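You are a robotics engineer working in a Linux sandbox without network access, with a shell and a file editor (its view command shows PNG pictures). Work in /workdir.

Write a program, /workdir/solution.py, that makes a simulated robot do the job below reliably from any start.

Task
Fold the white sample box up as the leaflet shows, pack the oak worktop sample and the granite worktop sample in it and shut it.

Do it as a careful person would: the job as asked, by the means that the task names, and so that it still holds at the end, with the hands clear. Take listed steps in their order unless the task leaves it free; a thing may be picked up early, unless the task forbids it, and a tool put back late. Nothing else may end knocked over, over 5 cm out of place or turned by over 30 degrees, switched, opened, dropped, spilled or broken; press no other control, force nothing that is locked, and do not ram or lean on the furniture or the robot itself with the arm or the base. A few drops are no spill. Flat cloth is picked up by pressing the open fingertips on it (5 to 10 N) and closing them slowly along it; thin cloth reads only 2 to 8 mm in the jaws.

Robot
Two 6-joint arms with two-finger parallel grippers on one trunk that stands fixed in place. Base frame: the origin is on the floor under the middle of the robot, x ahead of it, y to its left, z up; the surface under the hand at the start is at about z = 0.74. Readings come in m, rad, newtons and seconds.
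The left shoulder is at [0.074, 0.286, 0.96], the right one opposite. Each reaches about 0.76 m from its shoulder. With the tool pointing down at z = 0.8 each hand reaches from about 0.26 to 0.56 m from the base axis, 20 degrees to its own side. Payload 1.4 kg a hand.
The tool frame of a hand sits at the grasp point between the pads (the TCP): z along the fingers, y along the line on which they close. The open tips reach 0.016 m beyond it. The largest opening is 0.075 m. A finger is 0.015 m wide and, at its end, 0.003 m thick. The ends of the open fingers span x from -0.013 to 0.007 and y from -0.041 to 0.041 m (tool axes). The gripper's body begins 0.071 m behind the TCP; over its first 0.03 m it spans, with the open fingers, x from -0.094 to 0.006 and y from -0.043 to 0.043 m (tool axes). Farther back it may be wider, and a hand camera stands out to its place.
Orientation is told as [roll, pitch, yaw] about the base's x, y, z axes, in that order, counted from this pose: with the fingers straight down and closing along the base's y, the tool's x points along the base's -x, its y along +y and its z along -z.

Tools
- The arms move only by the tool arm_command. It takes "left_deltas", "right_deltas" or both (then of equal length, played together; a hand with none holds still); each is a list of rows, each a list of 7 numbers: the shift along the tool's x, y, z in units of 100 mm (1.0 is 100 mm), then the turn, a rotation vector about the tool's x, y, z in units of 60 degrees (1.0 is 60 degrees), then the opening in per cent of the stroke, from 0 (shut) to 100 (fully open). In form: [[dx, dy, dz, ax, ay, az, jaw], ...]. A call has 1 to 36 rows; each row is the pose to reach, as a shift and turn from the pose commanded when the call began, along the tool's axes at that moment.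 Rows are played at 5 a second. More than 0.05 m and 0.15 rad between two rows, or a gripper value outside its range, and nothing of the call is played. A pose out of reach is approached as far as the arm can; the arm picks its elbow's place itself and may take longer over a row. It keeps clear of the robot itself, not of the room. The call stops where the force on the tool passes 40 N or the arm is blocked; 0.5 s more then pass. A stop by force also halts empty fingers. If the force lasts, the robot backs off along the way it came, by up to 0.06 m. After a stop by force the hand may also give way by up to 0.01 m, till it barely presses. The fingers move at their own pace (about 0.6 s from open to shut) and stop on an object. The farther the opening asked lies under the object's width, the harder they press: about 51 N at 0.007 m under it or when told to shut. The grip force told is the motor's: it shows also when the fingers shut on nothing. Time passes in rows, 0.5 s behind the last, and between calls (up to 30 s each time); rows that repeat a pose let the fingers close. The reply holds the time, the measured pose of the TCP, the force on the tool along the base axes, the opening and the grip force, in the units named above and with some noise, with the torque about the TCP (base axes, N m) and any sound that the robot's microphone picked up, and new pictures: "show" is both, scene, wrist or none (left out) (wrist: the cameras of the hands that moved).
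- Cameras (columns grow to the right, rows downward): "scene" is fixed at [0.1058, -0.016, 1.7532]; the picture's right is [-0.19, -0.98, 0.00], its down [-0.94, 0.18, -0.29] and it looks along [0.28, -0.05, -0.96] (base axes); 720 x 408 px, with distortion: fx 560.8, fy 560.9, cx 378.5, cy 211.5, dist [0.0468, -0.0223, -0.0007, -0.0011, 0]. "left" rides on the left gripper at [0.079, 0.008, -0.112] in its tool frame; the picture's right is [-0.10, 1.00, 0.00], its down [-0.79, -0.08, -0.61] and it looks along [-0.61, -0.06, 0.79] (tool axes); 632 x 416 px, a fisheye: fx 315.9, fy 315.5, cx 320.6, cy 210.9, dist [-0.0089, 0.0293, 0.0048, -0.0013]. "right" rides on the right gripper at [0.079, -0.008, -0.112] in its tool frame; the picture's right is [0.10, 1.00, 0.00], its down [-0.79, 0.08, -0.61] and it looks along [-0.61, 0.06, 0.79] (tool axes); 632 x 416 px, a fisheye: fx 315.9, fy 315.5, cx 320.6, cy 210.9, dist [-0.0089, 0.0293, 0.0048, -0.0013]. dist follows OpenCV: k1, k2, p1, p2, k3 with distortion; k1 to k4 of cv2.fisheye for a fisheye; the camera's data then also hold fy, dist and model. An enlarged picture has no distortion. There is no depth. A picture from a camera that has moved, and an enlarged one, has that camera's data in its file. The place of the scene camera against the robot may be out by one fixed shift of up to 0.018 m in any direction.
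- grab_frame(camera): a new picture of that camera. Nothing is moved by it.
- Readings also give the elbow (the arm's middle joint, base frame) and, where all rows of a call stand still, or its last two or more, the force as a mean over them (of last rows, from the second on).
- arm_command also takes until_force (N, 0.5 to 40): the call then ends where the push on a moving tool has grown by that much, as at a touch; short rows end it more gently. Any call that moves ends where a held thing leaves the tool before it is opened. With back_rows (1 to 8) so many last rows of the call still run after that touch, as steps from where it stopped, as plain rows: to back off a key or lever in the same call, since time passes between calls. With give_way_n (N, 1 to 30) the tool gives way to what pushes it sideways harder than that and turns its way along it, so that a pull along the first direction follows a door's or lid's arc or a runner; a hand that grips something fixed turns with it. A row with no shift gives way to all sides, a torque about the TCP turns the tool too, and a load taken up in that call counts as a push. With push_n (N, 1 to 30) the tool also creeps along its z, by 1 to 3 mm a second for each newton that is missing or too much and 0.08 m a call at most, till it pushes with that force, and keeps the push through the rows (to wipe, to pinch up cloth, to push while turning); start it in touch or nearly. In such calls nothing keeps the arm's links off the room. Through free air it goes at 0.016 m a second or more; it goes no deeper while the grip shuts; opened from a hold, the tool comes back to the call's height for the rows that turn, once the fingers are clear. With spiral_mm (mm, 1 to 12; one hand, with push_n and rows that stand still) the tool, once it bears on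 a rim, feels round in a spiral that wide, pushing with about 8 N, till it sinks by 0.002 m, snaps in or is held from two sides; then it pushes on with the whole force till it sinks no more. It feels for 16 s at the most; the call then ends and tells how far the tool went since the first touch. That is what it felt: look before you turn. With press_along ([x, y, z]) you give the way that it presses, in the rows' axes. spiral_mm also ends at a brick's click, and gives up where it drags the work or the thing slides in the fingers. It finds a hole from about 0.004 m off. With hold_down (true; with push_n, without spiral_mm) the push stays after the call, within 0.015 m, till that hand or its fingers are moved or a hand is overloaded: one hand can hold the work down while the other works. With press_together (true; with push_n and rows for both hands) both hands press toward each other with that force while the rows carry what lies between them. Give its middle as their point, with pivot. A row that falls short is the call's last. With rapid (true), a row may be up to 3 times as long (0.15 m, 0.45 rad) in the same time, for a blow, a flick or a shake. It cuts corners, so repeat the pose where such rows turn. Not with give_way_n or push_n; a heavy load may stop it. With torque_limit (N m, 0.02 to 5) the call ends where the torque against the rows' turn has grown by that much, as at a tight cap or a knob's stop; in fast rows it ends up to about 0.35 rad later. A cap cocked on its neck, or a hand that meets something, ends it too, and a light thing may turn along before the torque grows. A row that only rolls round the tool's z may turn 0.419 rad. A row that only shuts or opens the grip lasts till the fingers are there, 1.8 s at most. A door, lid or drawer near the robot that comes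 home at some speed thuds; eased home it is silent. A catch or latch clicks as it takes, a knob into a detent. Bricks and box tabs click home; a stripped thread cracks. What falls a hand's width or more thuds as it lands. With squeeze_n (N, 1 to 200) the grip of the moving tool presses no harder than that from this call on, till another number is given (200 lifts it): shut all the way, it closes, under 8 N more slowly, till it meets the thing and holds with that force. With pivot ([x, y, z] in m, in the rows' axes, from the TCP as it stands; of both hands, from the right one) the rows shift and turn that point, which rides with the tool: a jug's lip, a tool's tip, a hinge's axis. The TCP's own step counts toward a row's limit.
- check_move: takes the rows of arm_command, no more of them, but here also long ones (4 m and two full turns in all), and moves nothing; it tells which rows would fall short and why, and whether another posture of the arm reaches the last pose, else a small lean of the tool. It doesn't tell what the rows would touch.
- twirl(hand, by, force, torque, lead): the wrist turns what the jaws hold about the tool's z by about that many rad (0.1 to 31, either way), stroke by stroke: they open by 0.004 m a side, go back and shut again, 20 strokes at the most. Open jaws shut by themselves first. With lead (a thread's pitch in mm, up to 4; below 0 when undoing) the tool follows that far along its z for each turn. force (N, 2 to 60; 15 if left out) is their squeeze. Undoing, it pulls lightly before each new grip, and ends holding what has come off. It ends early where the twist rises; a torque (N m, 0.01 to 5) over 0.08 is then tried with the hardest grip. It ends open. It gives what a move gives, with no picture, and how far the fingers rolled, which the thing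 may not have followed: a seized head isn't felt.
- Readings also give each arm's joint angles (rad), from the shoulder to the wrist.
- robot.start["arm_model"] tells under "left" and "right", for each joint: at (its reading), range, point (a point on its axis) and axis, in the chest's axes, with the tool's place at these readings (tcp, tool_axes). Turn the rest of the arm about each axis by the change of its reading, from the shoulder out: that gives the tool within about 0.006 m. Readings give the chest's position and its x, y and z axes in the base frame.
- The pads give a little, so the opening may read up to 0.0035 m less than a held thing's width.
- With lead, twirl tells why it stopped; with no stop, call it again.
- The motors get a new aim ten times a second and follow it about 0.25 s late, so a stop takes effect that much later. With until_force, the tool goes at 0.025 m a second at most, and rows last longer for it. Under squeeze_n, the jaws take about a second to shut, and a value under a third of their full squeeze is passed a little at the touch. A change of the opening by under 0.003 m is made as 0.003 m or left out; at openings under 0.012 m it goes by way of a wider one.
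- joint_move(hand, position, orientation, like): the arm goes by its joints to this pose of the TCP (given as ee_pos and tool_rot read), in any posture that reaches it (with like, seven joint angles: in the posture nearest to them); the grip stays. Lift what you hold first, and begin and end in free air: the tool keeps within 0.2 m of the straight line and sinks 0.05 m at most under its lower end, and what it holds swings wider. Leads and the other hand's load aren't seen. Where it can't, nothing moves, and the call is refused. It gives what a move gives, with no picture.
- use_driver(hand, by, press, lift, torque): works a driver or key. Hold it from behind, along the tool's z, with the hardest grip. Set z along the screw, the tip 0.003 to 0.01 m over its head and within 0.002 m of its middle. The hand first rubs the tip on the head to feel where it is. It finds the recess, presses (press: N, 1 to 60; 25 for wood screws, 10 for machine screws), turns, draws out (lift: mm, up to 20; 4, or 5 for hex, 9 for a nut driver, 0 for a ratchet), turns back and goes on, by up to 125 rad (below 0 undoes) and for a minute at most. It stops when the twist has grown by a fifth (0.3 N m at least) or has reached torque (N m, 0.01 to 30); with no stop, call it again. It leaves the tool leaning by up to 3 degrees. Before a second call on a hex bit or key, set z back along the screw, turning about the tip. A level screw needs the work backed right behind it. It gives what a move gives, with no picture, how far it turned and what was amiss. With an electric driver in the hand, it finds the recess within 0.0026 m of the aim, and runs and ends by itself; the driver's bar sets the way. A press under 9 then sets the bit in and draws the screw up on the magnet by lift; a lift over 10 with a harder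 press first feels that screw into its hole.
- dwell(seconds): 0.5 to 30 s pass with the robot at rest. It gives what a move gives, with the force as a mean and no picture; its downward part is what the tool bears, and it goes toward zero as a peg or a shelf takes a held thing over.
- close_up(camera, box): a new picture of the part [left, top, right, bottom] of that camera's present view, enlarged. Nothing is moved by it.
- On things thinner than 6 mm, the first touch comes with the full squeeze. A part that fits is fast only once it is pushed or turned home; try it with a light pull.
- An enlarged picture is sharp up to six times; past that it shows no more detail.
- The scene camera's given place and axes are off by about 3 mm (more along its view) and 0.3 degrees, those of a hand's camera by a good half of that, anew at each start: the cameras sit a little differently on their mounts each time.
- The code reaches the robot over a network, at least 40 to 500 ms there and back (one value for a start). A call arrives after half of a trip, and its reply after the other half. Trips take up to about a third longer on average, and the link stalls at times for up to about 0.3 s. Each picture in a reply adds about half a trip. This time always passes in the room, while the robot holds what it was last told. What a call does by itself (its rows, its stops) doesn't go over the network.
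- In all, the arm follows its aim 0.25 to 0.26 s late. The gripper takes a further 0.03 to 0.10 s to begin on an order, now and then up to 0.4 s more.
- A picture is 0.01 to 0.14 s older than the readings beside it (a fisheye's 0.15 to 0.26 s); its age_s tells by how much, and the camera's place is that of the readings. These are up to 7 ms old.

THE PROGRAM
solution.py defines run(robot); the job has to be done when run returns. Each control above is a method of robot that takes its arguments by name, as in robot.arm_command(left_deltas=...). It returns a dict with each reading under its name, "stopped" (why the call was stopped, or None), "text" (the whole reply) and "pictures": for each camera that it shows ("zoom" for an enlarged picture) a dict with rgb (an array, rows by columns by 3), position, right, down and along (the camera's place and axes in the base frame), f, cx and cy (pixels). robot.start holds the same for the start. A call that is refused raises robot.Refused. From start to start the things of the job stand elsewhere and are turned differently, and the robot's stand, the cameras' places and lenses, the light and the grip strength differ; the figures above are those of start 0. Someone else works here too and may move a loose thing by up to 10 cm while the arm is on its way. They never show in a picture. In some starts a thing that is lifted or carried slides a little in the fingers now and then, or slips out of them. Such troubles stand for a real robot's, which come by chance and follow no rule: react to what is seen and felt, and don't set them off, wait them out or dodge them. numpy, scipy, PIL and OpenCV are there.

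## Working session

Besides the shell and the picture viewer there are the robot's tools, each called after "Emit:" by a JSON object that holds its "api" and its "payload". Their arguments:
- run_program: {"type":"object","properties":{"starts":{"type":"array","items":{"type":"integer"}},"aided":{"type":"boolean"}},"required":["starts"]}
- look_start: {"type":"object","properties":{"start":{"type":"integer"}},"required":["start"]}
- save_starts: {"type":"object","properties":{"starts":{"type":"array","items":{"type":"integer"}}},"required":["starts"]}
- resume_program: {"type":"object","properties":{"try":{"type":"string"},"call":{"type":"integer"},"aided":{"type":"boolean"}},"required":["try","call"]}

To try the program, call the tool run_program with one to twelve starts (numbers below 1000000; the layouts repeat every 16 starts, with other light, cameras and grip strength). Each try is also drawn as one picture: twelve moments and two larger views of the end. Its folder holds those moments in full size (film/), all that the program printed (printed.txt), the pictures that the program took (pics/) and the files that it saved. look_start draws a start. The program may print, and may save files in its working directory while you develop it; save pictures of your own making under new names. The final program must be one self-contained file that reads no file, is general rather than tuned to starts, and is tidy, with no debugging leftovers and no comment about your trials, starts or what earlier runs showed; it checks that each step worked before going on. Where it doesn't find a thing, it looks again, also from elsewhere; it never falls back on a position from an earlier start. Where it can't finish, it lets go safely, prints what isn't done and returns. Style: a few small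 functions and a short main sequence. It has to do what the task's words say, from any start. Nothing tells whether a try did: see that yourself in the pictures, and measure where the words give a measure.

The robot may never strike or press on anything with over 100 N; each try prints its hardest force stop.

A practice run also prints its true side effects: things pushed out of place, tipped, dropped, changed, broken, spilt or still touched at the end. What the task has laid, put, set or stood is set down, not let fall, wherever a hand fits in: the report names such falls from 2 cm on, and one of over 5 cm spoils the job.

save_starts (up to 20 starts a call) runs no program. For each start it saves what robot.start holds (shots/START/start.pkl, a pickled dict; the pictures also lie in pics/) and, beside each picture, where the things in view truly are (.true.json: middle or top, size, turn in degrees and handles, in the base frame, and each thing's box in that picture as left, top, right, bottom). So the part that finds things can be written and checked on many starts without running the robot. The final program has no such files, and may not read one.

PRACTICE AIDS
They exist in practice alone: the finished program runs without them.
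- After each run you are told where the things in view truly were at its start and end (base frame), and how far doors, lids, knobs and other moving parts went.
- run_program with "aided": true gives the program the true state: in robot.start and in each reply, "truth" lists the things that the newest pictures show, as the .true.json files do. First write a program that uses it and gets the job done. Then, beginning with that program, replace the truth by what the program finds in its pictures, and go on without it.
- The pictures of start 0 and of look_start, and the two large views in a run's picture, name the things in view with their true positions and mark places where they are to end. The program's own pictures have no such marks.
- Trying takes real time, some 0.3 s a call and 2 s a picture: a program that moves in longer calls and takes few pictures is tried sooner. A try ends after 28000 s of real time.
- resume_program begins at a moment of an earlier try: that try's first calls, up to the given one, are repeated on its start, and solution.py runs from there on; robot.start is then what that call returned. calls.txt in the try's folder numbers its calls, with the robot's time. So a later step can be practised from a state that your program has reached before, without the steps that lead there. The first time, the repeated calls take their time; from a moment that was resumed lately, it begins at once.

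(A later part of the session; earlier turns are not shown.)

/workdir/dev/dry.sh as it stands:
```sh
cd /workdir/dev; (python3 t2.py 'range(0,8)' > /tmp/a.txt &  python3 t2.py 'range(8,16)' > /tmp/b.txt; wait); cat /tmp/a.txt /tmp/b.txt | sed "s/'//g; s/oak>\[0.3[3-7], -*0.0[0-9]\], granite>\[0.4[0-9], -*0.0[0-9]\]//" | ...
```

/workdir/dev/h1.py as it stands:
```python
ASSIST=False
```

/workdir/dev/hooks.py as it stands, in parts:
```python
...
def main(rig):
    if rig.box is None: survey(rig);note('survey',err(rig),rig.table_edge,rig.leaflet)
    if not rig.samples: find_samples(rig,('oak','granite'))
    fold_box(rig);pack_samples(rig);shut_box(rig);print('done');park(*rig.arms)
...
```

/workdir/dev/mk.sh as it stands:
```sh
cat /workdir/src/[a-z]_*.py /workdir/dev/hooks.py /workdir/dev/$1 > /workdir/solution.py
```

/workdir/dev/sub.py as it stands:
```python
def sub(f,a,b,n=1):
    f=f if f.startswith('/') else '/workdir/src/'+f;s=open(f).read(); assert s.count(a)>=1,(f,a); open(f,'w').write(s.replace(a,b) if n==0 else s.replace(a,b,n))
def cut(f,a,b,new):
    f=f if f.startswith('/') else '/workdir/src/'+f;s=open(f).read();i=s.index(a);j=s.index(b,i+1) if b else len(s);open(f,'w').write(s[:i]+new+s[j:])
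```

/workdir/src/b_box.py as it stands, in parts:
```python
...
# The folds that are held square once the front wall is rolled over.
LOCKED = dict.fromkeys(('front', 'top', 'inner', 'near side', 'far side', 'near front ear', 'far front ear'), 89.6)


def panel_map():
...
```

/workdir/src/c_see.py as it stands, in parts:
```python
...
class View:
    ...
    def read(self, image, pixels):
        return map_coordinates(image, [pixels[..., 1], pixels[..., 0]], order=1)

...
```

```bash
cd /workdir/dev; python3 - <<'E'
exec(open('sub.py').read())
sub('b_box.py',"""'far front ear'), 89.6)
""","""'far front ear'), 89.6)
SHUT = {'back': 88, 'lid': 95, 'flap': 85}
""")
E
sh dry.sh
```

```text
0 ok [oak>[0.41, 0.38], fold_ear:0.7, oak>[0.33, -0.03], granite>[0.4, -0.03]] 354 4271 12
1 ok [plan_stroke:0.8, granite>[0.45, -0.46], fold_ear:0.7, oak>[0.38, -0.03], granite>[0.45, -0.03]] 339 3998 11
2 ok [oak>[0.41, 0.48], granite>[0.45, -0.44], fold_ear:0.7, ] 350 4116 13
3 ok [oak>[0.41, 0.38], fold_ear:0.7, ] 333 4066 12
4 ok [plan_stroke:0.8, granite>[0.41, -0.46], fold_ear:0.7, oak>[0.33, -0.03], granite>[0.4, -0.03]] 349 4178 12
5 ok [oak>[0.41, 0.38], fold_ear:0.7, ] 332 4079 11
6 ok [oak>[0.41, 0.38], fold_ear:0.7, ] 334 4058 12
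7 ok [oak>[0.41, 0.38], granite>[0.41, -0.46], fold_ear:0.7, ] 337 4136 12
8 ok [plan_stroke:0.1, fold_ear:0.7, ] 322 3991 10
9 ok [NO plan_stroke, oak>[0.41, 0.38], fold_ear:0.7, ] 347 4241 12
10 ok [NO plan_stroke, oak>[0.41, 0.38], fold_ear:0.7, NO plan_stroke, ] 345 4106 12
11 ok [oak>[0.41, 0.38], fold_ear:0.7, ] 343 4100 12
12 ok [oak>[0.41, 0.44], fold_ear:0.7, oak>[0.41, 0.03], granite>[0.34, 0.03]] 344 4138 11
13 ok [NO plan_stroke, granite>[0.45, -0.44], fold_ear:0.7, oak>[0.32, -0.03], granite>[0.39, -0.03]] 352 4274 12
14 ok [granite>[0.41, -0.46], fold_ear:0.7, ] 339 4052 12
15 ok [granite>[0.41, -0.46], fold_ear:0.7, NO plan_carry, drag[ 0.6  0.2 90. ], plan_carry:0.2, ] 330 3971 11
```

```bash
cd /workdir/dev; sed -i "s/note('survey',err(rig),rig.table_edge,rig.leaflet)/note('survey',err(rig),rig.table_edge,rig.table_sides,rig.leaflet)/" hooks.py; sh mk.sh h1.py; python3 -c "import ast;ast.parse(open('/workdir/solution.py').read())"
```

```text
(no output)
```

Emit:
{"api": "run_program", "payload": {"starts": [16,9,23,28,17,24,26,30,37,38,31,36], "aided": true}}

```text
start 16: the program ran to its end; ended at 1931 s after 542 calls; force stops 2, the hardest at 40 N; side effects: none; picture: runs/143_start16/film.png
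truly, at the start (base frame, m): white sample box middle [0.377, -0.12, 0.741], turned 13.0 degrees; oak worktop sample middle [0.419, 0.227, 0.75], turned -45.0 degrees; white sample box inside top [0.376, -0.118, 0.743], turned 13.0 degrees; granite worktop sample middle [0.349, -0.433, 0.75], turned 15.0 degrees; white sample box left lid wing middle [0.233, 0.052, 0.741], turned to 0.0 degrees (shut 90.0, open 0.0); white sample box lid middle [0.332, 0.072, 0.741], turned to 0.0 degrees (shut 90.0, open 0.0); white sample box lid flap middle [0.311, 0.161, 0.741], turned to 0.0 degrees (shut 90.0, open 0.0); white sample box left back ear middle [0.246, -0.047, 0.741], turned to 0.0 degrees (shut 90.0, open 0.0); white sample box back wall middle [0.354, -0.021, 0.741], turned to -0.0 degrees (shut 90.0, open 0.0); white sample box left front ear middle [0.292, -0.245, 0.741], turned to -0.0 degrees (shut 90.0, open 0.0); white sample box front wall middle [0.4, -0.219, 0.741], turned to -0.0 degrees (shut 90.0, open 0.0); white sample box wall top middle [0.406, -0.246, 0.741], turned to -0.0 degrees (shut 90.0, open 0.0); white sample box right lid wing middle [0.429, 0.098, 0.741], turned to 0.0 degrees (shut 90.0, open 0.0); white sample box inner wall middle [0.412, -0.272, 0.741], turned to 0.0 degrees (shut 90.0, open 0.0); white sample box left side middle [0.268, -0.145, 0.741], turned to 0.0 degrees (shut 90.0, open 0.0); white sample box right back ear middle [0.462, 0.004, 0.741], turned to 0.0 degrees (shut 90.0, open 0.0)
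truly, at the end (base frame, m): white sample box inside top [0.362, -0.033, 0.743], turned 7.0 degrees; white sample box wall top middle [0.371, -0.108, 0.79], turned to 90.6 degrees (shut 90.0, open 0.0); white sample box front wall middle [0.372, -0.111, 0.766], turned to 89.4 degrees (shut 90.0, open 0.0); white sample box inner wall middle [0.371, -0.104, 0.766], turned to 88.5 degrees (shut 90.0, open 0.0); white sample box lid flap middle [0.37, -0.1, 0.764], turned to 84.6 degrees (shut 90.0, open 0.0); white sample box left side middle [0.276, -0.046, 0.766], turned to 89.7 degrees (shut 90.0, open 0.0); white sample box left lid wing middle [0.28, -0.04, 0.768], turned to 87.9 degrees (shut 90.0, open 0.0); white sample box lid middle [0.362, -0.028, 0.787], turned to 95.1 degrees (shut 90.0, open 0.0); white sample box back wall middle [0.353, 0.042, 0.766], turned to 87.6 degrees (shut 90.0, open 0.0); short pine block middle [0.5, 0.68, 0.91], turned -5.0 degrees; white sample box right side middle [0.448, -0.024, 0.766], turned to 89.7 degrees (shut 90.0, open 0.0)
truly, parts that move: white sample box left lid wing turns from 90 (shut) to 0 (open) degrees: 0 at the start, 0 to 90.8 on the way, 87.9 at the end; white sample box lid turns from 90 (shut) to 0 (open) degrees: 0 at the start, -1.7 to 95.1 on the way, 95.1 at the end; white sample box lid flap turns from 90 (shut) to 0 (open) degrees: 0 at the start, 0 to 131 on the way, 84.6 at the end; white sample box left back ear turns from 90 (shut) to 0 (open) degrees: 0 at the start, -17.3 to 158.5 on the way, 89.4 at the end; white sample box back wall turns from 90 (shut) to 0 (open) degrees: -0 at the start, -1 to 90.5 on the way, 87.6 at the end; white sample box left front ear turns from 90 (shut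) to 0 (open) degrees: -0 at the start, -17.1 to 160.4 on the way, 89.6 at the end; white sample box front wall turns from 90 (shut) to 0 (open) degrees: -0 at the start, -0 to 90.7 on the way, 89.4 at the end; white sample box wall top turns from 90 (shut) to 0 (open) degrees: -0 at the start, -0.1 to 98.4 on the way, 90.6 at the end
[541] done

start 9: the program ran to its end; ended at 1999 s after 581 calls; force stops 0; side effects: none; picture: runs/143_start9/film.png
truly, at the start (base frame, m): white sample box middle [0.452, -0.148, 0.741], turned -2.0 degrees; oak worktop sample middle [0.483, 0.27, 0.75], turned 48.0 degrees; white sample box inside top [0.452, -0.147, 0.743], turned -2.0 degrees; granite worktop sample middle [0.45, -0.548, 0.75], turned -160.0 degrees; white sample box left front ear middle [0.338, -0.248, 0.741], turned to -0.0 degrees (shut 90.0, open 0.0); white sample box left side middle [0.341, -0.145, 0.741], turned to 0.0 degrees (shut 90.0, open 0.0); white sample box wall top middle [0.448, -0.277, 0.741], turned to -0.0 degrees (shut 90.0, open 0.0); white sample box front wall middle [0.449, -0.25, 0.741], turned to -0.0 degrees (shut 90.0, open 0.0); white sample box inner wall middle [0.448, -0.305, 0.741], turned to 0.0 degrees (shut 90.0, open 0.0); white sample box left back ear middle [0.344, -0.045, 0.741], turned to 0.0 degrees (shut 90.0, open 0.0); white sample box right front ear middle [0.56, -0.254, 0.741], turned to -0.0 degrees (shut 90.0, open 0.0); white sample box back wall middle [0.455, -0.047, 0.741], turned to -0.0 degrees (shut 90.0, open 0.0); white sample box right side middle [0.563, -0.151, 0.741], turned to 0.0 degrees (shut 90.0, open 0.0); white sample box lid flap middle [0.46, 0.14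, 0.741], turned to 0.0 degrees (shut 90.0, open 0.0); white sample box left lid wing middle [0.357, 0.055, 0.741], turned to 0.0 degrees (shut 90.0, open 0.0); short pine block middle [0.6, 0.68, 0.91], turned -5.0 degrees
truly, at the end (base frame, m): white sample box inside top [0.393, -0.037, 0.743], turned 3.0 degrees; white sample box wall top middle [0.397, -0.112, 0.791], turned to 89.9 degrees (shut 90.0, open 0.0); white sample box front wall middle [0.397, -0.115, 0.766], turned to 89.4 degrees (shut 90.0, open 0.0); white sample box inner wall middle [0.396, -0.108, 0.766], turned to 89.2 degrees (shut 90.0, open 0.0); white sample box lid flap middle [0.396, -0.104, 0.764], turned to 84.6 degrees (shut 90.0, open 0.0); white sample box left side middle [0.307, -0.043, 0.766], turned to 89.7 degrees (shut 90.0, open 0.0); white sample box left lid wing middle [0.31, -0.038, 0.768], turned to 87.9 degrees (shut 90.0, open 0.0); white sample box lid middle [0.393, -0.032, 0.787], turned to 95.1 degrees (shut 90.0, open 0.0); white sample box back wall middle [0.39, 0.039, 0.766], turned to 87.6 degrees (shut 90.0, open 0.0); white sample box right side middle [0.48, -0.035, 0.766], turned to 89.7 degrees (shut 90.0, open 0.0)
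truly, parts that move: white sample box left front ear turns from 90 (shut) to 0 (open) degrees: -0 at the start, -22 to 160.3 on the way, 89.6 at the end; white sample box left side turns from 90 (shut) to 0 (open) degrees: 0 at the start, 0 to 142.2 on the way, 89.7 at the end; white sample box wall top turns from 90 (shut) to 0 (open) degrees: -0 at the start, -0 to 98.1 on the way, 89.9 at the end; white sample box front wall turns from 90 (shut) to 0 (open) degrees: -0 at the start, -0 to 90.6 on the way, 89.4 at the end; white sample box inner wall turns from 90 (shut) to 0 (open) degrees: 0 at the start, 0 to 108.9 on the way, 89.2 at the end; white sample box left back ear turns from 90 (shut) to 0 (open) degrees: 0 at the start, -22.2 to 161.1 on the way, 89.5 at the end; white sample box right front ear turns from 90 (shut) to 0 (open) degrees: -0 at the start, -15 to 155.9 on the way, 89.6 at the end; white sample box back wall turns from 90 (shut) to 0 (open) degrees: -0 at the start, -2.5 to 90.5 on the way, 87.6 at the end
[580] done

start 23: the program ran to its end; ended at 1811 s after 557 calls; force stops 2, the hardest at 40 N; side effects: none; picture: runs/143_start23/film.png
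truly, at the start (base frame, m): white sample box middle [0.421, -0.129, 0.741], turned 17.0 degrees; oak worktop sample middle [0.48, 0.339, 0.75], turned 66.0 degrees; white sample box inside top [0.42, -0.128, 0.743], turned 17.0 degrees; granite worktop sample middle [0.406, -0.371, 0.75], turned 137.0 degrees; white sample box left front ear middle [0.345, -0.26, 0.741], turned to -0.0 degrees (shut 90.0, open 0.0); white sample box lid flap middle [0.336, 0.147, 0.741], turned to 0.0 degrees (shut 90.0, open 0.0); white sample box inner wall middle [0.467, -0.279, 0.741], turned to 0.0 degrees (shut 90.0, open 0.0); white sample box wall top middle [0.459, -0.253, 0.741], turned to -0.0 degrees (shut 90.0, open 0.0); short pine block middle [0.55, 0.73, 0.91], turned -5.0 degrees; white sample box front wall middle [0.45, -0.226, 0.741], turned to -0.0 degrees (shut 90.0, open 0.0); white sample box left side middle [0.314, -0.162, 0.741], turned to 0.0 degrees (shut 90.0, open 0.0); white sample box lid middle [0.363, 0.059, 0.741], turned to 0.0 degrees (shut 90.0, open 0.0); white sample box right lid wing middle [0.458, 0.092, 0.741], turned to 0.0 degrees (shut 90.0, open 0.0)
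truly, at the end (base frame, m): white sample box inside top [0.409, -0.025, 0.743], turned 7.0 degrees; white sample box wall top middle [0.418, -0.1, 0.791], turned to 90.3 degrees (shut 90.0, open 0.0); white sample box front wall middle [0.418, -0.103, 0.766], turned to 89.4 degrees (shut 90.0, open 0.0); white sample box inner wall middle [0.417, -0.096, 0.766], turned to 88.9 degrees (shut 90.0, open 0.0); white sample box left side middle [0.323, -0.036, 0.766], turned to 89.7 degrees (shut 90.0, open 0.0); white sample box left lid wing middle [0.327, -0.031, 0.769], turned to 87.9 degrees (shut 90.0, open 0.0); white sample box back wall middle [0.4, 0.051, 0.766], turned to 87.6 degrees (shut 90.0, open 0.0); white sample box lid middle [0.408, -0.02, 0.787], turned to 94.9 degrees (shut 90.0, open 0.0); white sample box right side middle [0.495, -0.017, 0.766], turned to 89.7 degrees (shut 90.0, open 0.0); white sample box right lid wing middle [0.491, -0.012, 0.768], turned to 87.9 degrees (shut 90.0, open 0.0)
truly, parts that move: white sample box left front ear turns from 90 (shut) to 0 (open) degrees: -0 at the start, -18.6 to 160.8 on the way, 89.6 at the end; white sample box lid flap turns from 90 (shut) to 0 (open) degrees: 0 at the start, 0 to 123.3 on the way, 84.7 at the end; white sample box inner wall turns from 90 (shut) to 0 (open) degrees: 0 at the start, 0 to 111.3 on the way, 88.9 at the end; white sample box wall top turns from 90 (shut) to 0 (open) degrees: -0 at the start, -0 to 98.3 on the way, 90.3 at the end; white sample box front wall turns from 90 (shut) to 0 (open) degrees: -0 at the start, -0 to 90.7 on the way, 89.4 at the end; white sample box left side turns from 90 (shut) to 0 (open) degrees: 0 at the start, 0 to 141.6 on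 the way, 89.7 at the end; white sample box lid turns from 90 (shut) to 0 (open) degrees: 0 at the start, -0.6 to 94.9 on the way, 94.9 at the end; white sample box right lid wing turns from 90 (shut) to 0 (open) degrees: 0 at the start, 0 to 88.7 on the way, 87.9 at the end
[556] done

start 28: the program ran to its end; ended at 1965 s after 566 calls; force stops 1, the hardest at 40 N; side effects: none; picture: runs/143_start28/film.png
truly, at the start (base frame, m): white sample box middle [0.372, -0.007, 0.741], turned 157.0 degrees; oak worktop sample middle [0.372, 0.215, 0.75], turned -11.0 degrees; white sample box inside top [0.371, -0.009, 0.743], turned 157.0 degrees; granite worktop sample middle [0.293, -0.443, 0.75], turned 84.0 degrees; white sample box right side middle [0.269, 0.035, 0.741], turned to 0.0 degrees (shut 90.0, open 0.0); white sample box right front ear middle [0.309, 0.13, 0.741], turned to -0.0 degrees (shut 90.0, open 0.0); white sample box right back ear middle [0.231, -0.058, 0.741], turned to 0.0 degrees (shut 90.0, open 0.0); white sample box front wall middle [0.411, 0.086, 0.741], turned to -0.0 degrees (shut 90.0, open 0.0); white sample box wall top middle [0.422, 0.112, 0.741], turned to -0.0 degrees (shut 90.0, open 0.0); white sample box lid middle [0.296, -0.19, 0.741], turned to 0.0 degrees (shut 90.0, open 0.0); white sample box back wall middle [0.333, -0.101, 0.741], turned to -0.0 degrees (shut 90.0, open 0.0); white sample box inner wall middle [0.432, 0.137, 0.741], turned to 0.0 degrees (shut 90.0, open 0.0); white sample box right lid wing middle [0.202, -0.154, 0.741], turned to 0.0 degrees (shut 90.0, open 0.0); white sample box lid flap middle [0.261, -0.274, 0.741], turned to 0.0 degrees (shut 90.0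, open 0.0); white sample box left lid wing middle [0.388, -0.231, 0.741], turned to 0.0 degrees (shut 90.0, open 0.0); white sample box left back ear middle [0.436, -0.143, 0.741], turned to 0.0 degrees (shut 90.0, open 0.0)
truly, at the end (base frame, m): white sample box wall top middle [0.378, 0.118, 0.791], turned to 90.3 degrees (shut 90.0, open 0.0); white sample box front wall middle [0.378, 0.121, 0.766], turned to 89.4 degrees (shut 90.0, open 0.0); white sample box inner wall middle [0.377, 0.114, 0.766], turned to 88.9 degrees (shut 90.0, open 0.0); white sample box lid flap middle [0.377, 0.11, 0.764], turned to 84.6 degrees (shut 90.0, open 0.0); white sample box right side middle [0.283, 0.055, 0.766], turned to 89.7 degrees (shut 90.0, open 0.0); white sample box right lid wing middle [0.286, 0.05, 0.768], turned to 88.0 degrees (shut 90.0, open 0.0); white sample box lid middle [0.368, 0.038, 0.787], turned to 95.1 degrees (shut 90.0, open 0.0); short pine block middle [0.5, 0.68, 0.91], turned -5.0 degrees; white sample box back wall middle [0.36, -0.032, 0.766], turned to 87.6 degrees (shut 90.0, open 0.0); white sample box left side middle [0.455, 0.035, 0.766], turned to 89.7 degrees (shut 90.0, open 0.0); leaflet middle [0.647, -0.157, 0.873], turned -95.0 degrees
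truly, parts that move: white sample box right side turns from 90 (shut) to 0 (open) degrees: 0 at the start, 0 to 142 on the way, 89.7 at the end; white sample box right front ear turns from 90 (shut) to 0 (open) degrees: -0 at the start, -20 to 160.4 on the way, 89.6 at the end; white sample box right back ear turns from 90 (shut) to 0 (open) degrees: 0 at the start, -20.2 to 159 on the way, 89.5 at the end; white sample box front wall turns from 90 (shut) to 0 (open) degrees: -0 at the start, -0 to 90.5 on the way, 89.4 at the end; white sample box wall top turns from 90 (shut) to 0 (open) degrees: -0 at the start, -0.1 to 98.1 on the way, 90.3 at the end; white sample box lid turns from 90 (shut) to 0 (open) degrees: 0 at the start, -0.6 to 95.1 on the way, 95.1 at the end; white sample box back wall turns from 90 (shut) to 0 (open) degrees: -0 at the start, -1.6 to 90.5 on the way, 87.6 at the end; white sample box inner wall turns from 90 (shut) to 0 (open) degrees: 0 at the start, -0.1 to 108.4 on the way, 88.9 at the end
[565] done

start 17: the program ran to its end; ended at 1627 s after 492 calls; force stops 2, the hardest at 40 N; side effects: none; picture: runs/143_start17/film.png
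truly, at the start (base frame, m): white sample box middle [0.524, 0.003, 0.741], turned 29.0 degrees; oak worktop sample middle [0.46, 0.45, 0.75], turned 71.0 degrees; white sample box inside top [0.523, 0.004, 0.743], turned 29.0 degrees; granite worktop sample middle [0.559, -0.318, 0.75], turned 174.0 degrees; white sample box left lid wing middle [0.339, 0.13, 0.741], turned to 0.0 degrees (shut 90.0, open 0.0); white sample box lid flap middle [0.385, 0.256, 0.741], turned to 0.0 degrees (shut 90.0, open 0.0); white sample box lid middle [0.429, 0.176, 0.741], turned to -0.0 degrees (shut 90.0, open 0.0); white sample box left back ear middle [0.378, 0.038, 0.741], turned to 0.0 degrees (shut 90.0, open 0.0); white sample box back wall middle [0.475, 0.092, 0.741], turned to -0.0 degrees (shut 90.0, open 0.0); white sample box right lid wing middle [0.516, 0.227, 0.741], turned to 0.0 degrees (shut 90.0, open 0.0); white sample box right back ear middle [0.573, 0.144, 0.741], turned to 0.0 degrees (shut 90.0, open 0.0); white sample box left side middle [0.427, -0.051, 0.741], turned to 0.0 degrees (shut 90.0, open 0.0); white sample box right side middle [0.621, 0.056, 0.741], turned to 0.0 degrees (shut 90.0, open 0.0); white sample box left front ear middle [0.476, -0.141, 0.741], turned to -0.0 degrees (shut 90.0, open 0.0); white sample box front wall middle [0.573, -0.086, 0.741], turned to -0.0 degrees (shut 90.0, open 0.0); white sample box wall top middle [0.586, -0.11, 0.741], turned to -0.0 degrees (shut 90.0, open 0.0)
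truly, at the end (base frame, m): white sample box middle [0.428, -0.046, 0.742], turned 2.0 degrees; oak worktop sample middle [0.46, 0.45, 0.75], turned 71.0 degrees; white sample box inside top [0.428, -0.044, 0.743], turned 2.0 degrees; granite worktop sample middle [0.464, -0.431, 0.75], turned 90.0 degrees; white sample box left back ear middle [0.366, 0.027, 0.766], turned to 87.7 degrees (shut 90.0, open 0.0); white sample box left side middle [0.341, -0.049, 0.766], turned to 89.7 degrees (shut 90.0, open 0.0); white sample box wall top middle [0.43, -0.119, 0.79], turned to 91.7 degrees (shut 90.0, open 0.0); white sample box inner wall middle [0.43, -0.115, 0.766], turned to 87.5 degrees (shut 90.0, open 0.0); white sample box front wall middle [0.43, -0.122, 0.766], turned to 89.4 degrees (shut 90.0, open 0.0); white sample box back wall middle [0.424, 0.056, 0.742], turned to -0.0 degrees (shut 90.0, open 0.0); white sample box right side middle [0.514, -0.043, 0.766], turned to 89.4 degrees (shut 90.0, open 0.0); white sample box right back ear middle [0.517, 0.058, 0.766], turned to -12.4 degrees (shut 90.0, open 0.0); white sample box lid middle [0.421, 0.152, 0.741], turned to 0.0 degrees (shut 90.0, open 0.0); white sample box left lid wing middle [0.32, 0.151, 0.742], turned to 0.0 degrees (shut 90.0, open 0.0); white sample box lid flap middle [0.417, 0.243, 0.742], turned to 0.2 degrees (shut 90.0, open 0.0); white sample box right lid wing middle [0.521, 0.158, 0.742], turned to 0.5 degrees (shut 90.0, open 0.0)
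truly, parts that move: white sample box left lid wing turns from 90 (shut) to 0 (open) degrees: 0 at the start, 0 to 0.1 on the way, 0 at the end; white sample box lid flap turns from 90 (shut) to 0 (open) degrees: 0 at the start, 0 to 0.2 on the way, 0.2 at the end; white sample box lid turns from 90 (shut) to 0 (open) degrees: -0 at the start, -0.4 to 1 on the way, 0 at the end; white sample box left back ear turns from 90 (shut) to 0 (open) degrees: 0 at the start, -20.7 to 159.2 on the way, 87.7 at the end; white sample box back wall turns from 90 (shut) to 0 (open) degrees: -0 at the start, -1.4 to 2.6 on the way, -0 at the end; white sample box right lid wing turns from 90 (shut) to 0 (open) degrees: 0 at the start, 0 to 0.5 on the way, 0.5 at the end; white sample box right back ear turns from 90 (shut) to 0 (open) degrees: 0 at the start, -13.5 to 0.3 on the way, -12.4 at the end; white sample box left side turns from 90 (shut) to 0 (open) degrees: 0 at the start, 0 to 142 on the way, 89.7 at the end
[492] END could not fold the far back ear in

start 24: the program ran to its end; ended at 1462 s after 438 calls; force stops 0; side effects: none; picture: runs/143_start24/film.png
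truly, at the start (base frame, m): white sample box middle [0.435, -0.031, 0.741], turned 4.0 degrees; oak worktop sample middle [0.518, 0.355, 0.75], turned 154.0 degrees; white sample box inside top [0.435, -0.03, 0.743], turned 4.0 degrees; granite worktop sample middle [0.533, -0.407, 0.75], turned 36.0 degrees; white sample box left front ear middle [0.331, -0.141, 0.741], turned to -0.0 degrees (shut 90.0, open 0.0); white sample box inner wall middle [0.446, -0.188, 0.741], turned to 0.0 degrees (shut 90.0, open 0.0); white sample box wall top middle [0.444, -0.16, 0.741], turned to -0.0 degrees (shut 90.0, open 0.0); white sample box front wall middle [0.442, -0.132, 0.741], turned to -0.0 degrees (shut 90.0, open 0.0); white sample box left side middle [0.324, -0.039, 0.741], turned to 0.0 degrees (shut 90.0, open 0.0); short pine block middle [0.55, 0.73, 0.91], turned -5.0 degrees; white sample box right front ear middle [0.553, -0.126, 0.741], turned to -0.0 degrees (shut 90.0, open 0.0); white sample box lid flap middle [0.415, 0.257, 0.741], turned to 0.0 degrees (shut 90.0, open 0.0); white sample box left back ear middle [0.317, 0.061, 0.741], turned to 0.0 degrees (shut 90.0, open 0.0); white sample box right side middle [0.546, -0.024, 0.741], turned to 0.0 degrees (shut 90.0, open 0.0); white sample box back wall middle [0.428, 0.07, 0.741], turned to -0.0 degrees (shut 90.0, open 0.0); leaflet middle [0.683, -0.026, 0.873], turned -88.0 degrees
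truly, at the end (base frame, m): white sample box wall top middle [0.405, -0.102, 0.791], turned to 90.3 degrees (shut 90.0, open 0.0); white sample box front wall middle [0.405, -0.105, 0.766], turned to 89.4 degrees (shut 90.0, open 0.0); white sample box inner wall middle [0.404, -0.098, 0.766], turned to 88.9 degrees (shut 90.0, open 0.0); white sample box left side middle [0.313, -0.035, 0.766], turned to 89.7 degrees (shut 90.0, open 0.0); white sample box back wall middle [0.394, 0.049, 0.766], turned to 87.6 degrees (shut 90.0, open 0.0); white sample box lid middle [0.399, -0.022, 0.787], turned to 95.1 degrees (shut 90.0, open 0.0); white sample box right side middle [0.486, -0.023, 0.766], turned to 89.7 degrees (shut 90.0, open 0.0)
truly, parts that move: white sample box left front ear turns from 90 (shut) to 0 (open) degrees: -0 at the start, -20.5 to 160.5 on the way, 89.6 at the end; white sample box inner wall turns from 90 (shut) to 0 (open) degrees: 0 at the start, 0 to 110 on the way, 88.9 at the end; white sample box wall top turns from 90 (shut) to 0 (open) degrees: -0 at the start, -0 to 97.6 on the way, 90.3 at the end; white sample box front wall turns from 90 (shut) to 0 (open) degrees: -0 at the start, -0 to 90.6 on the way, 89.4 at the end; white sample box left side turns from 90 (shut) to 0 (open) degrees: 0 at the start, 0 to 142.4 on the way, 89.7 at the end; white sample box right front ear turns from 90 (shut) to 0 (open) degrees: -0 at the start, -16.4 to 154.7 on the way, 89.6 at the end; white sample box lid flap turns from 90 (shut) to 0 (open) degrees: 0 at the start, 0 to 117.4 on the way, 84.6 at the end; white sample box left back ear turns from 90 (shut) to 0 (open) degrees: 0 at the start, -20.7 to 160.7 on the way, 89.4 at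 the end
[437] done

start 26: the program ran to its end; ended at 1564 s after 463 calls; force stops 0; side effects: none; picture: runs/143_start26/film.png
truly, at the start (base frame, m): white sample box middle [0.489, -0.177, 0.741], turned -5.0 degrees; oak worktop sample middle [0.524, 0.298, 0.75], turned -67.0 degrees; white sample box inside top [0.489, -0.175, 0.743], turned -5.0 degrees; granite worktop sample middle [0.505, -0.484, 0.75], turned 158.0 degrees; white sample box left front ear middle [0.369, -0.269, 0.741], turned to -0.0 degrees (shut 90.0, open 0.0); white sample box left side middle [0.378, -0.167, 0.741], turned to 0.0 degrees (shut 90.0, open 0.0); white sample box front wall middle [0.48, -0.278, 0.741], turned to -0.0 degrees (shut 90.0, open 0.0); white sample box left back ear middle [0.387, -0.067, 0.741], turned to 0.0 degrees (shut 90.0, open 0.0); white sample box wall top middle [0.478, -0.306, 0.741], turned to -0.0 degrees (shut 90.0, open 0.0); white sample box inner wall middle [0.475, -0.333, 0.741], turned to 0.0 degrees (shut 90.0, open 0.0); white sample box back wall middle [0.498, -0.076, 0.741], turned to -0.0 degrees (shut 90.0, open 0.0); white sample box left lid wing middle [0.406, 0.031, 0.741], turned to 0.0 degrees (shut 90.0, open 0.0); white sample box right front ear middle [0.591, -0.289, 0.741], turned to -0.0 degrees (shut 90.0, open 0.0); white sample box right side middle [0.6, -0.187, 0.741], turned to 0.0 degrees (shut 90.0, open 0.0); short pine block middle [0.55, 0.68, 0.91], turned -5.0 degrees; white sample box lid middle [0.506, 0.019, 0.741], turned to 0.0 degrees (shut 90.0, open 0.0)
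truly, at the end (base frame, m): white sample box inside top [0.396, -0.029, 0.743], turned 3.0 degrees; white sample box wall top middle [0.4, -0.105, 0.79], turned to 91.8 degrees (shut 90.0, open 0.0); white sample box front wall middle [0.4, -0.108, 0.766], turned to 89.4 degrees (shut 90.0, open 0.0); white sample box inner wall middle [0.4, -0.101, 0.766], turned to 87.4 degrees (shut 90.0, open 0.0); white sample box left side middle [0.309, -0.036, 0.766], turned to 89.7 degrees (shut 90.0, open 0.0); white sample box left lid wing middle [0.313, -0.031, 0.768], turned to 88.8 degrees (shut 90.0, open 0.0); white sample box back wall middle [0.391, 0.046, 0.766], turned to 87.6 degrees (shut 90.0, open 0.0); white sample box lid middle [0.395, -0.024, 0.787], turned to 95.1 degrees (shut 90.0, open 0.0); short pine block middle [0.55, 0.68, 0.91], turned -5.0 degrees; white sample box right side middle [0.482, -0.026, 0.766], turned to 89.7 degrees (shut 90.0, open 0.0)
truly, parts that move: white sample box left front ear turns from 90 (shut) to 0 (open) degrees: -0 at the start, -23 to 160.5 on the way, 89.6 at the end; white sample box left side turns from 90 (shut) to 0 (open) degrees: 0 at the start, 0 to 142.7 on the way, 89.7 at the end; white sample box front wall turns from 90 (shut) to 0 (open) degrees: -0 at the start, -0 to 90.5 on the way, 89.4 at the end; white sample box left back ear turns from 90 (shut) to 0 (open) degrees: 0 at the start, -23.2 to 160.3 on the way, 89.5 at the end; white sample box wall top turns from 90 (shut) to 0 (open) degrees: -0 at the start, -0 to 98.2 on the way, 91.8 at the end; white sample box inner wall turns from 90 (shut) to 0 (open) degrees: 0 at the start, 0 to 110.6 on the way, 87.4 at the end; white sample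 box back wall turns from 90 (shut) to 0 (open) degrees: -0 at the start, -0.9 to 90.5 on the way, 87.6 at the end; white sample box left lid wing turns from 90 (shut) to 0 (open) degrees: 0 at the start, 0 to 91.9 on the way, 88.8 at the end
[462] done

start 30: the program ran to its end; ended at 2001 s after 558 calls; force stops 0; side effects: none; picture: runs/143_start30/film.png
truly, at the start (base frame, m): white sample box middle [0.458, 0.014, 0.741], turned 32.0 degrees; oak worktop sample middle [0.394, 0.396, 0.75], turned 167.0 degrees; white sample box inside top [0.457, 0.016, 0.743], turned 32.0 degrees; granite worktop sample middle [0.455, -0.303, 0.75], turned -41.0 degrees; white sample box left lid wing middle [0.267, 0.132, 0.741], turned to 0.0 degrees (shut 90.0, open 0.0); white sample box lid middle [0.354, 0.182, 0.741], turned to -0.0 degrees (shut 90.0, open 0.0); white sample box left front ear middle [0.417, -0.131, 0.741], turned to -0.0 degrees (shut 90.0, open 0.0); white sample box left back ear middle [0.31, 0.042, 0.741], turned to 0.0 degrees (shut 90.0, open 0.0); white sample box back wall middle [0.404, 0.1, 0.741], turned to -0.0 degrees (shut 90.0, open 0.0); white sample box left side middle [0.363, -0.044, 0.741], turned to 0.0 degrees (shut 90.0, open 0.0); white sample box lid flap middle [0.306, 0.26, 0.741], turned to 0.0 degrees (shut 90.0, open 0.0); white sample box right lid wing middle [0.438, 0.238, 0.741], turned to 0.0 degrees (shut 90.0, open 0.0); white sample box front wall middle [0.511, -0.072, 0.741], turned to -0.0 degrees (shut 90.0, open 0.0); white sample box wall top middle [0.525, -0.096, 0.741], turned to -0.0 degrees (shut 90.0, open 0.0); white sample box inner wall middle [0.54, -0.119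, 0.741], turned to -0.0 degrees (shut 90.0, open 0.0); white sample box right back ear middle [0.499, 0.158, 0.741], turned to 0.0 degrees (shut 90.0, open 0.0)
truly, at the end (base frame, m): white sample box inside top [0.4, -0.027, 0.743], turned 5.0 degrees; white sample box wall top middle [0.408, -0.102, 0.791], turned to 90.3 degrees (shut 90.0, open 0.0); white sample box front wall middle [0.408, -0.105, 0.766], turned to 89.4 degrees (shut 90.0, open 0.0); white sample box inner wall middle [0.407, -0.098, 0.766], turned to 88.9 degrees (shut 90.0, open 0.0); white sample box left side middle [0.314, -0.037, 0.766], turned to 89.7 degrees (shut 90.0, open 0.0); white sample box left lid wing middle [0.318, -0.032, 0.768], turned to 88.7 degrees (shut 90.0, open 0.0); white sample box back wall middle [0.393, 0.048, 0.766], turned to 87.6 degrees (shut 90.0, open 0.0); white sample box lid middle [0.4, -0.022, 0.787], turned to 95.1 degrees (shut 90.0, open 0.0); white sample box right side middle [0.487, -0.021, 0.766], turned to 89.7 degrees (shut 90.0, open 0.0)
truly, parts that move: white sample box left lid wing turns from 90 (shut) to 0 (open) degrees: 0 at the start, 0 to 90.8 on the way, 88.7 at the end; white sample box lid turns from 90 (shut) to 0 (open) degrees: -0 at the start, -0.5 to 95.1 on the way, 95.1 at the end; white sample box left front ear turns from 90 (shut) to 0 (open) degrees: -0 at the start, -22.2 to 160.7 on the way, 89.6 at the end; white sample box left back ear turns from 90 (shut) to 0 (open) degrees: 0 at the start, -22.4 to 161.8 on the way, 89.5 at the end; white sample box back wall turns from 90 (shut) to 0 (open) degrees: -0 at the start, -1.6 to 90.5 on the way, 87.6 at the end; white sample box left side turns from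 90 (shut) to 0 (open) degrees: 0 at the start, 0 to 142.7 on the way, 89.7 at the end; white sample box lid flap turns from 90 (shut) to 0 (open) degrees: 0 at the start, 0 to 125.7 on the way, 84.6 at the end; white sample box right lid wing turns from 90 (shut) to 0 (open) degrees: 0 at the start, 0 to 90.2 on the way, 88.8 at the end
[557] done

start 37: the program ran to its end; ended at 1556 s after 472 calls; force stops 0; side effects: none; picture: runs/143_start37/film.png
truly, at the start (base frame, m): white sample box middle [0.37, -0.143, 0.741], turned -14.0 degrees; oak worktop sample middle [0.457, 0.229, 0.75], turned -11.0 degrees; white sample box inside top [0.371, -0.142, 0.743], turned -14.0 degrees; granite worktop sample middle [0.442, -0.452, 0.75], turned 22.0 degrees; short pine block middle [0.5, 0.63, 0.91], turned -5.0 degrees; white sample box front wall middle [0.345, -0.241, 0.741], turned to -0.0 degrees (shut 90.0, open 0.0); white sample box wall top middle [0.338, -0.268, 0.741], turned to -0.0 degrees (shut 90.0, open 0.0); white sample box inner wall middle [0.331, -0.295, 0.741], turned to 0.0 degrees (shut 90.0, open 0.0); white sample box left front ear middle [0.237, -0.215, 0.741], turned to -0.0 degrees (shut 90.0, open 0.0); white sample box left side middle [0.263, -0.116, 0.741], turned to 0.0 degrees (shut 90.0, open 0.0); white sample box right front ear middle [0.452, -0.27, 0.741], turned to -0.0 degrees (shut 90.0, open 0.0); white sample box right side middle [0.478, -0.171, 0.741], turned to 0.0 degrees (shut 90.0, open 0.0); white sample box back wall middle [0.395, -0.045, 0.741], turned to -0.0 degrees (shut 90.0, open 0.0); white sample box left back ear middle [0.288, -0.018, 0.741], turned to 0.0 degrees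 (shut 90.0, open 0.0); white sample box right back ear middle [0.503, -0.073, 0.741], turned to 0.0 degrees (shut 90.0, open 0.0); white sample box lid flap middle [0.442, 0.137, 0.741], turned to 0.0 degrees (shut 90.0, open 0.0)
truly, at the end (base frame, m): white sample box inside top [0.397, -0.037, 0.743], turned 6.0 degrees; white sample box wall top middle [0.405, -0.111, 0.79], turned to 91.6 degrees (shut 90.0, open 0.0); white sample box front wall middle [0.405, -0.115, 0.766], turned to 89.4 degrees (shut 90.0, open 0.0); white sample box inner wall middle [0.405, -0.108, 0.766], turned to 87.5 degrees (shut 90.0, open 0.0); short pine block middle [0.5, 0.63, 0.91], turned -5.0 degrees; white sample box left side middle [0.311, -0.047, 0.766], turned to 89.7 degrees (shut 90.0, open 0.0); white sample box left lid wing middle [0.315, -0.042, 0.768], turned to 87.9 degrees (shut 90.0, open 0.0); white sample box lid middle [0.397, -0.031, 0.787], turned to 95.1 degrees (shut 90.0, open 0.0); white sample box back wall middle [0.389, 0.039, 0.766], turned to 87.6 degrees (shut 90.0, open 0.0); white sample box right side middle [0.483, -0.029, 0.766], turned to 89.7 degrees (shut 90.0, open 0.0)
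truly, parts that move: white sample box front wall turns from 90 (shut) to 0 (open) degrees: -0 at the start, -0 to 90.6 on the way, 89.4 at the end; white sample box wall top turns from 90 (shut) to 0 (open) degrees: -0 at the start, -0 to 98 on the way, 91.6 at the end; white sample box inner wall turns from 90 (shut) to 0 (open) degrees: 0 at the start, 0 to 111.4 on the way, 87.5 at the end; white sample box left front ear turns from 90 (shut) to 0 (open) degrees: -0 at the start, -21.1 to 160.4 on the way, 89.6 at the end; white sample box left side turns from 90 (shut) to 0 (open) degrees: 0 at the start, 0 to 141.8 on the way, 89.7 at the end; white sample box right front ear turns from 90 (shut) to 0 (open) degrees: -0 at the start, -14.2 to 155.3 on the way, 89.6 at the end; white sample box right side turns from 90 (shut) to 0 (open) degrees: 0 at the start, 0 to 140.8 on the way, 89.7 at the end; white sample box back wall turns from 90 (shut) to 0 (open) degrees: -0 at the start, -1.1 to 90.5 on the way, 87.6 at the end
[471] done

start 38: the program ran to its end; ended at 2069 s after 605 calls; force stops 1, the hardest at 40 N; side effects: none; picture: runs/143_start38/film.png
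truly, at the start (base frame, m): white sample box middle [0.435, -0.169, 0.741], turned -9.0 degrees; oak worktop sample middle [0.495, 0.31, 0.75], turned -86.0 degrees; white sample box inside top [0.435, -0.167, 0.743], turned -9.0 degrees; granite worktop sample middle [0.557, -0.493, 0.75], turned 20.0 degrees; white sample box left front ear middle [0.309, -0.252, 0.741], turned to -0.0 degrees (shut 90.0, open 0.0); white sample box wall top middle [0.414, -0.296, 0.741], turned to -0.0 degrees (shut 90.0, open 0.0); white sample box front wall middle [0.418, -0.269, 0.741], turned to -0.0 degrees (shut 90.0, open 0.0); white sample box inner wall middle [0.409, -0.323, 0.741], turned to 0.0 degrees (shut 90.0, open 0.0); white sample box left side middle [0.325, -0.151, 0.741], turned to 0.0 degrees (shut 90.0, open 0.0); white sample box right front ear middle [0.528, -0.288, 0.741], turned to -0.0 degrees (shut 90.0, open 0.0); white sample box left back ear middle [0.341, -0.051, 0.741], turned to 0.0 degrees (shut 90.0, open 0.0); white sample box right side middle [0.544, -0.187, 0.741], turned to 0.0 degrees (shut 90.0, open 0.0); white sample box back wall middle [0.451, -0.069, 0.741], turned to -0.0 degrees (shut 90.0, open 0.0); white sample box right back ear middle [0.56, -0.087, 0.741], turned to 0.0 degrees (shut 90.0, open 0.0); short pine block middle [0.55, 0.68, 0.91], turned -5.0 degrees; white sample box left lid wing middle [0.367, 0.045, 0.741], turned to 0.0 degrees (shut 90.0, open 0.0)
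truly, at the end (base frame, m): white sample box left lid wing middle [0.321, -0.029, 0.768], turned to 88.1 degrees (shut 90.0, open 0.0); white sample box left side middle [0.318, -0.035, 0.766], turned to 89.6 degrees (shut 90.0, open 0.0); white sample box wall top middle [0.409, -0.102, 0.791], turned to 90.0 degrees (shut 90.0, open 0.0); white sample box lid middle [0.404, -0.021, 0.787], turned to 95.0 degrees (shut 90.0, open 0.0); white sample box left back ear middle [0.34, 0.041, 0.766], turned to 89.4 degrees (shut 90.0, open 0.0); white sample box inner wall middle [0.409, -0.098, 0.766], turned to 89.2 degrees (shut 90.0, open 0.0); white sample box front wall middle [0.41, -0.105, 0.766], turned to 89.4 degrees (shut 90.0, open 0.0); white sample box lid flap middle [0.409, -0.093, 0.764], turned to 84.6 degrees (shut 90.0, open 0.0); white sample box back wall middle [0.399, 0.049, 0.766], turned to 87.6 degrees (shut 90.0, open 0.0); white sample box right lid wing middle [0.486, -0.018, 0.768], turned to 87.9 degrees (shut 90.0, open 0.0); white sample box right side middle [0.491, -0.022, 0.766], turned to 89.7 degrees (shut 90.0, open 0.0); short pine block middle [0.55, 0.68, 0.91], turned -5.0 degrees
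truly, parts that move: white sample box left front ear turns from 90 (shut) to 0 (open) degrees: -0 at the start, -21 to 160.3 on the way, 89.6 at the end; white sample box wall top turns from 90 (shut) to 0 (open) degrees: -0 at the start, -0.1 to 98 on the way, 90 at the end; white sample box front wall turns from 90 (shut) to 0 (open) degrees: -0 at the start, -0 to 90.5 on the way, 89.4 at the end; white sample box inner wall turns from 90 (shut) to 0 (open) degrees: 0 at the start, -0.1 to 111.8 on the way, 89.2 at the end; white sample box left side turns from 90 (shut) to 0 (open) degrees: 0 at the start, 0 to 142.1 on the way, 89.6 at the end; white sample box right front ear turns from 90 (shut) to 0 (open) degrees: -0 at the start, -16.8 to 154.6 on the way, 89.6 at the end; white sample box left back ear turns from 90 (shut) to 0 (open) degrees: 0 at the start, -21.2 to 160.4 on the way, 89.4 at the end; white sample box right side turns from 90 (shut) to 0 (open) degrees: 0 at the start, 0 to 141.1 on the way, 89.7 at the end
[605] END could not slide the box within reach

start 31: the program ran to its end; ended at 1564 s after 475 calls; force stops 0; side effects: none; picture: runs/143_start31/film.png
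truly, at the start (base frame, m): white sample box middle [0.437, -0.079, 0.741], turned 35.0 degrees; oak worktop sample middle [0.639, 0.2, 0.75], turned 90.0 degrees; white sample box inside top [0.436, -0.077, 0.743], turned 35.0 degrees; granite worktop sample middle [0.379, -0.385, 0.75], turned -175.0 degrees; white sample box left side middle [0.346, -0.142, 0.741], turned to 0.0 degrees (shut 90.0, open 0.0); short pine block middle [0.55, 0.68, 0.91], turned -5.0 degrees; white sample box left back ear middle [0.289, -0.059, 0.741], turned to 0.0 degrees (shut 90.0, open 0.0); white sample box left front ear middle [0.405, -0.226, 0.741], turned to -0.0 degrees (shut 90.0, open 0.0); white sample box back wall middle [0.379, 0.004, 0.741], turned to -0.0 degrees (shut 90.0, open 0.0); white sample box left lid wing middle [0.24, 0.028, 0.741], turned to 0.0 degrees (shut 90.0, open 0.0); white sample box front wall middle [0.495, -0.162, 0.741], turned to -0.0 degrees (shut 90.0, open 0.0); white sample box wall top middle [0.511, -0.185, 0.741], turned to -0.0 degrees (shut 90.0, open 0.0); white sample box inner wall middle [0.527, -0.207, 0.741], turned to -0.0 degrees (shut 90.0, open 0.0); white sample box lid middle [0.325, 0.083, 0.741], turned to -0.0 degrees (shut 90.0, open 0.0); white sample box lid flap middle [0.272, 0.158, 0.741], turned to 0.0 degrees (shut 90.0, open 0.0); white sample box right lid wing middle [0.405, 0.143, 0.741], turned to 0.0 degrees (shut 90.0, open 0.0)
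truly, at the end (base frame, m): white sample box inside top [0.404, -0.021, 0.743], turned 6.0 degrees; white sample box wall top middle [0.412, -0.096, 0.791], turned to 90.2 degrees (shut 90.0, open 0.0); white sample box front wall middle [0.412, -0.099, 0.766], turned to 89.4 degrees (shut 90.0, open 0.0); white sample box inner wall middle [0.412, -0.092, 0.766], turned to 89.0 degrees (shut 90.0, open 0.0); white sample box left side middle [0.318, -0.032, 0.766], turned to 89.9 degrees (shut 90.0, open 0.0); white sample box left lid wing middle [0.322, -0.026, 0.768], turned to 88.5 degrees (shut 90.0, open 0.0); white sample box back wall middle [0.396, 0.055, 0.766], turned to 87.6 degrees (shut 90.0, open 0.0); white sample box lid middle [0.404, -0.016, 0.787], turned to 95.1 degrees (shut 90.0, open 0.0); short pine block middle [0.55, 0.68, 0.91], turned -5.0 degrees; white sample box right side middle [0.491, -0.014, 0.766], turned to 89.7 degrees (shut 90.0, open 0.0)
truly, parts that move: white sample box left side turns from 90 (shut) to 0 (open) degrees: 0 at the start, 0 to 142.5 on the way, 89.9 at the end; white sample box left back ear turns from 90 (shut) to 0 (open) degrees: 0 at the start, -20.6 to 160.4 on the way, 89.4 at the end; white sample box left front ear turns from 90 (shut) to 0 (open) degrees: -0 at the start, -20.3 to 160.1 on the way, 89.6 at the end; white sample box back wall turns from 90 (shut) to 0 (open) degrees: -0 at the start, -1 to 90.5 on the way, 87.6 at the end; white sample box left lid wing turns from 90 (shut) to 0 (open) degrees: 0 at the start, 0 to 90.5 on the way, 88.5 at the end; white sample box front wall turns from 90 (shut) to 0 (open) degrees: -0 at the start, -0 to 90.6 on the way, 89.4 at the end; white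 sample box wall top turns from 90 (shut) to 0 (open) degrees: -0 at the start, -0 to 98 on the way, 90.2 at the end; white sample box inner wall turns from 90 (shut) to 0 (open) degrees: -0 at the start, -0 to 110.6 on the way, 89 at the end
[474] done

start 36: the program ran to its end; ended at 1655 s after 520 calls; force stops 2, the hardest at 40 N; side effects: none; picture: runs/143_start36/film.png
truly, at the start (base frame, m): white sample box middle [0.323, -0.006, 0.741], turned 24.0 degrees; oak worktop sample middle [0.346, 0.401, 0.75], turned -22.0 degrees; white sample box inside top [0.323, -0.004, 0.743], turned 24.0 degrees; granite worktop sample middle [0.312, -0.41, 0.75], turned 91.0 degrees; white sample box right lid wing middle [0.333, 0.218, 0.741], turned to 0.0 degrees (shut 90.0, open 0.0); white sample box right back ear middle [0.383, 0.132, 0.741], turned to 0.0 degrees (shut 90.0, open 0.0); white sample box lid middle [0.242, 0.174, 0.741], turned to -0.0 degrees (shut 90.0, open 0.0); white sample box back wall middle [0.282, 0.086, 0.741], turned to -0.0 degrees (shut 90.0, open 0.0); white sample box left front ear middle [0.264, -0.145, 0.741], turned to -0.0 degrees (shut 90.0, open 0.0); white sample box wall top middle [0.376, -0.124, 0.741], turned to -0.0 degrees (shut 90.0, open 0.0); white sample box front wall middle [0.365, -0.098, 0.741], turned to -0.0 degrees (shut 90.0, open 0.0); white sample box inner wall middle [0.388, -0.149, 0.741], turned to -0.0 degrees (shut 90.0, open 0.0); white sample box right side middle [0.425, 0.04, 0.741], turned to 0.0 degrees (shut 90.0, open 0.0); white sample box lid flap middle [0.205, 0.257, 0.741], turned to 0.0 degrees (shut 90.0, open 0.0); white sample box left side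 middle [0.222, -0.052, 0.741], turned to 0.0 degrees (shut 90.0, open 0.0); white sample box left lid wing middle [0.149, 0.135, 0.741], turned to 0.0 degrees (shut 90.0, open 0.0)
truly, at the end (base frame, m): white sample box inside top [0.366, -0.021, 0.743], turned 4.0 degrees; white sample box wall top middle [0.371, -0.096, 0.791], turned to 89.9 degrees (shut 90.0, open 0.0); white sample box front wall middle [0.371, -0.099, 0.766], turned to 89.4 degrees (shut 90.0, open 0.0); white sample box inner wall middle [0.371, -0.092, 0.766], turned to 89.3 degrees (shut 90.0, open 0.0); white sample box back wall middle [0.361, 0.054, 0.766], turned to 88.3 degrees (shut 90.0, open 0.0); white sample box left side middle [0.28, -0.028, 0.766], turned to 89.6 degrees (shut 90.0, open 0.0); white sample box left lid wing middle [0.284, -0.024, 0.768], turned to 88.0 degrees (shut 90.0, open 0.0); white sample box lid middle [0.366, -0.016, 0.787], turned to 94.3 degrees (shut 90.0, open 0.0); white sample box right side middle [0.453, -0.017, 0.766], turned to 89.6 degrees (shut 90.0, open 0.0)
truly, parts that move: white sample box right lid wing turns from 90 (shut) to 0 (open) degrees: 0 at the start, 0 to 89.2 on the way, 87.9 at the end; white sample box right back ear turns from 90 (shut) to 0 (open) degrees: 0 at the start, -12.4 to 156.6 on the way, 89.5 at the end; white sample box lid turns from 90 (shut) to 0 (open) degrees: -0 at the start, -0.6 to 94.3 on the way, 94.3 at the end; white sample box back wall turns from 90 (shut) to 0 (open) degrees: -0 at the start, -1.2 to 90.5 on the way, 88.3 at the end; white sample box left front ear turns from 90 (shut) to 0 (open) degrees: -0 at the start, -17.1 to 160.7 on the way, 89.6 at the end; white sample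 box wall top turns from 90 (shut) to 0 (open) degrees: -0 at the start, -0 to 98.4 on the way, 89.9 at the end; white sample box front wall turns from 90 (shut) to 0 (open) degrees: -0 at the start, -0 to 90.8 on the way, 89.4 at the end; white sample box inner wall turns from 90 (shut) to 0 (open) degrees: -0 at the start, -0 to 110.4 on the way, 89.3 at the end
[519] done
```

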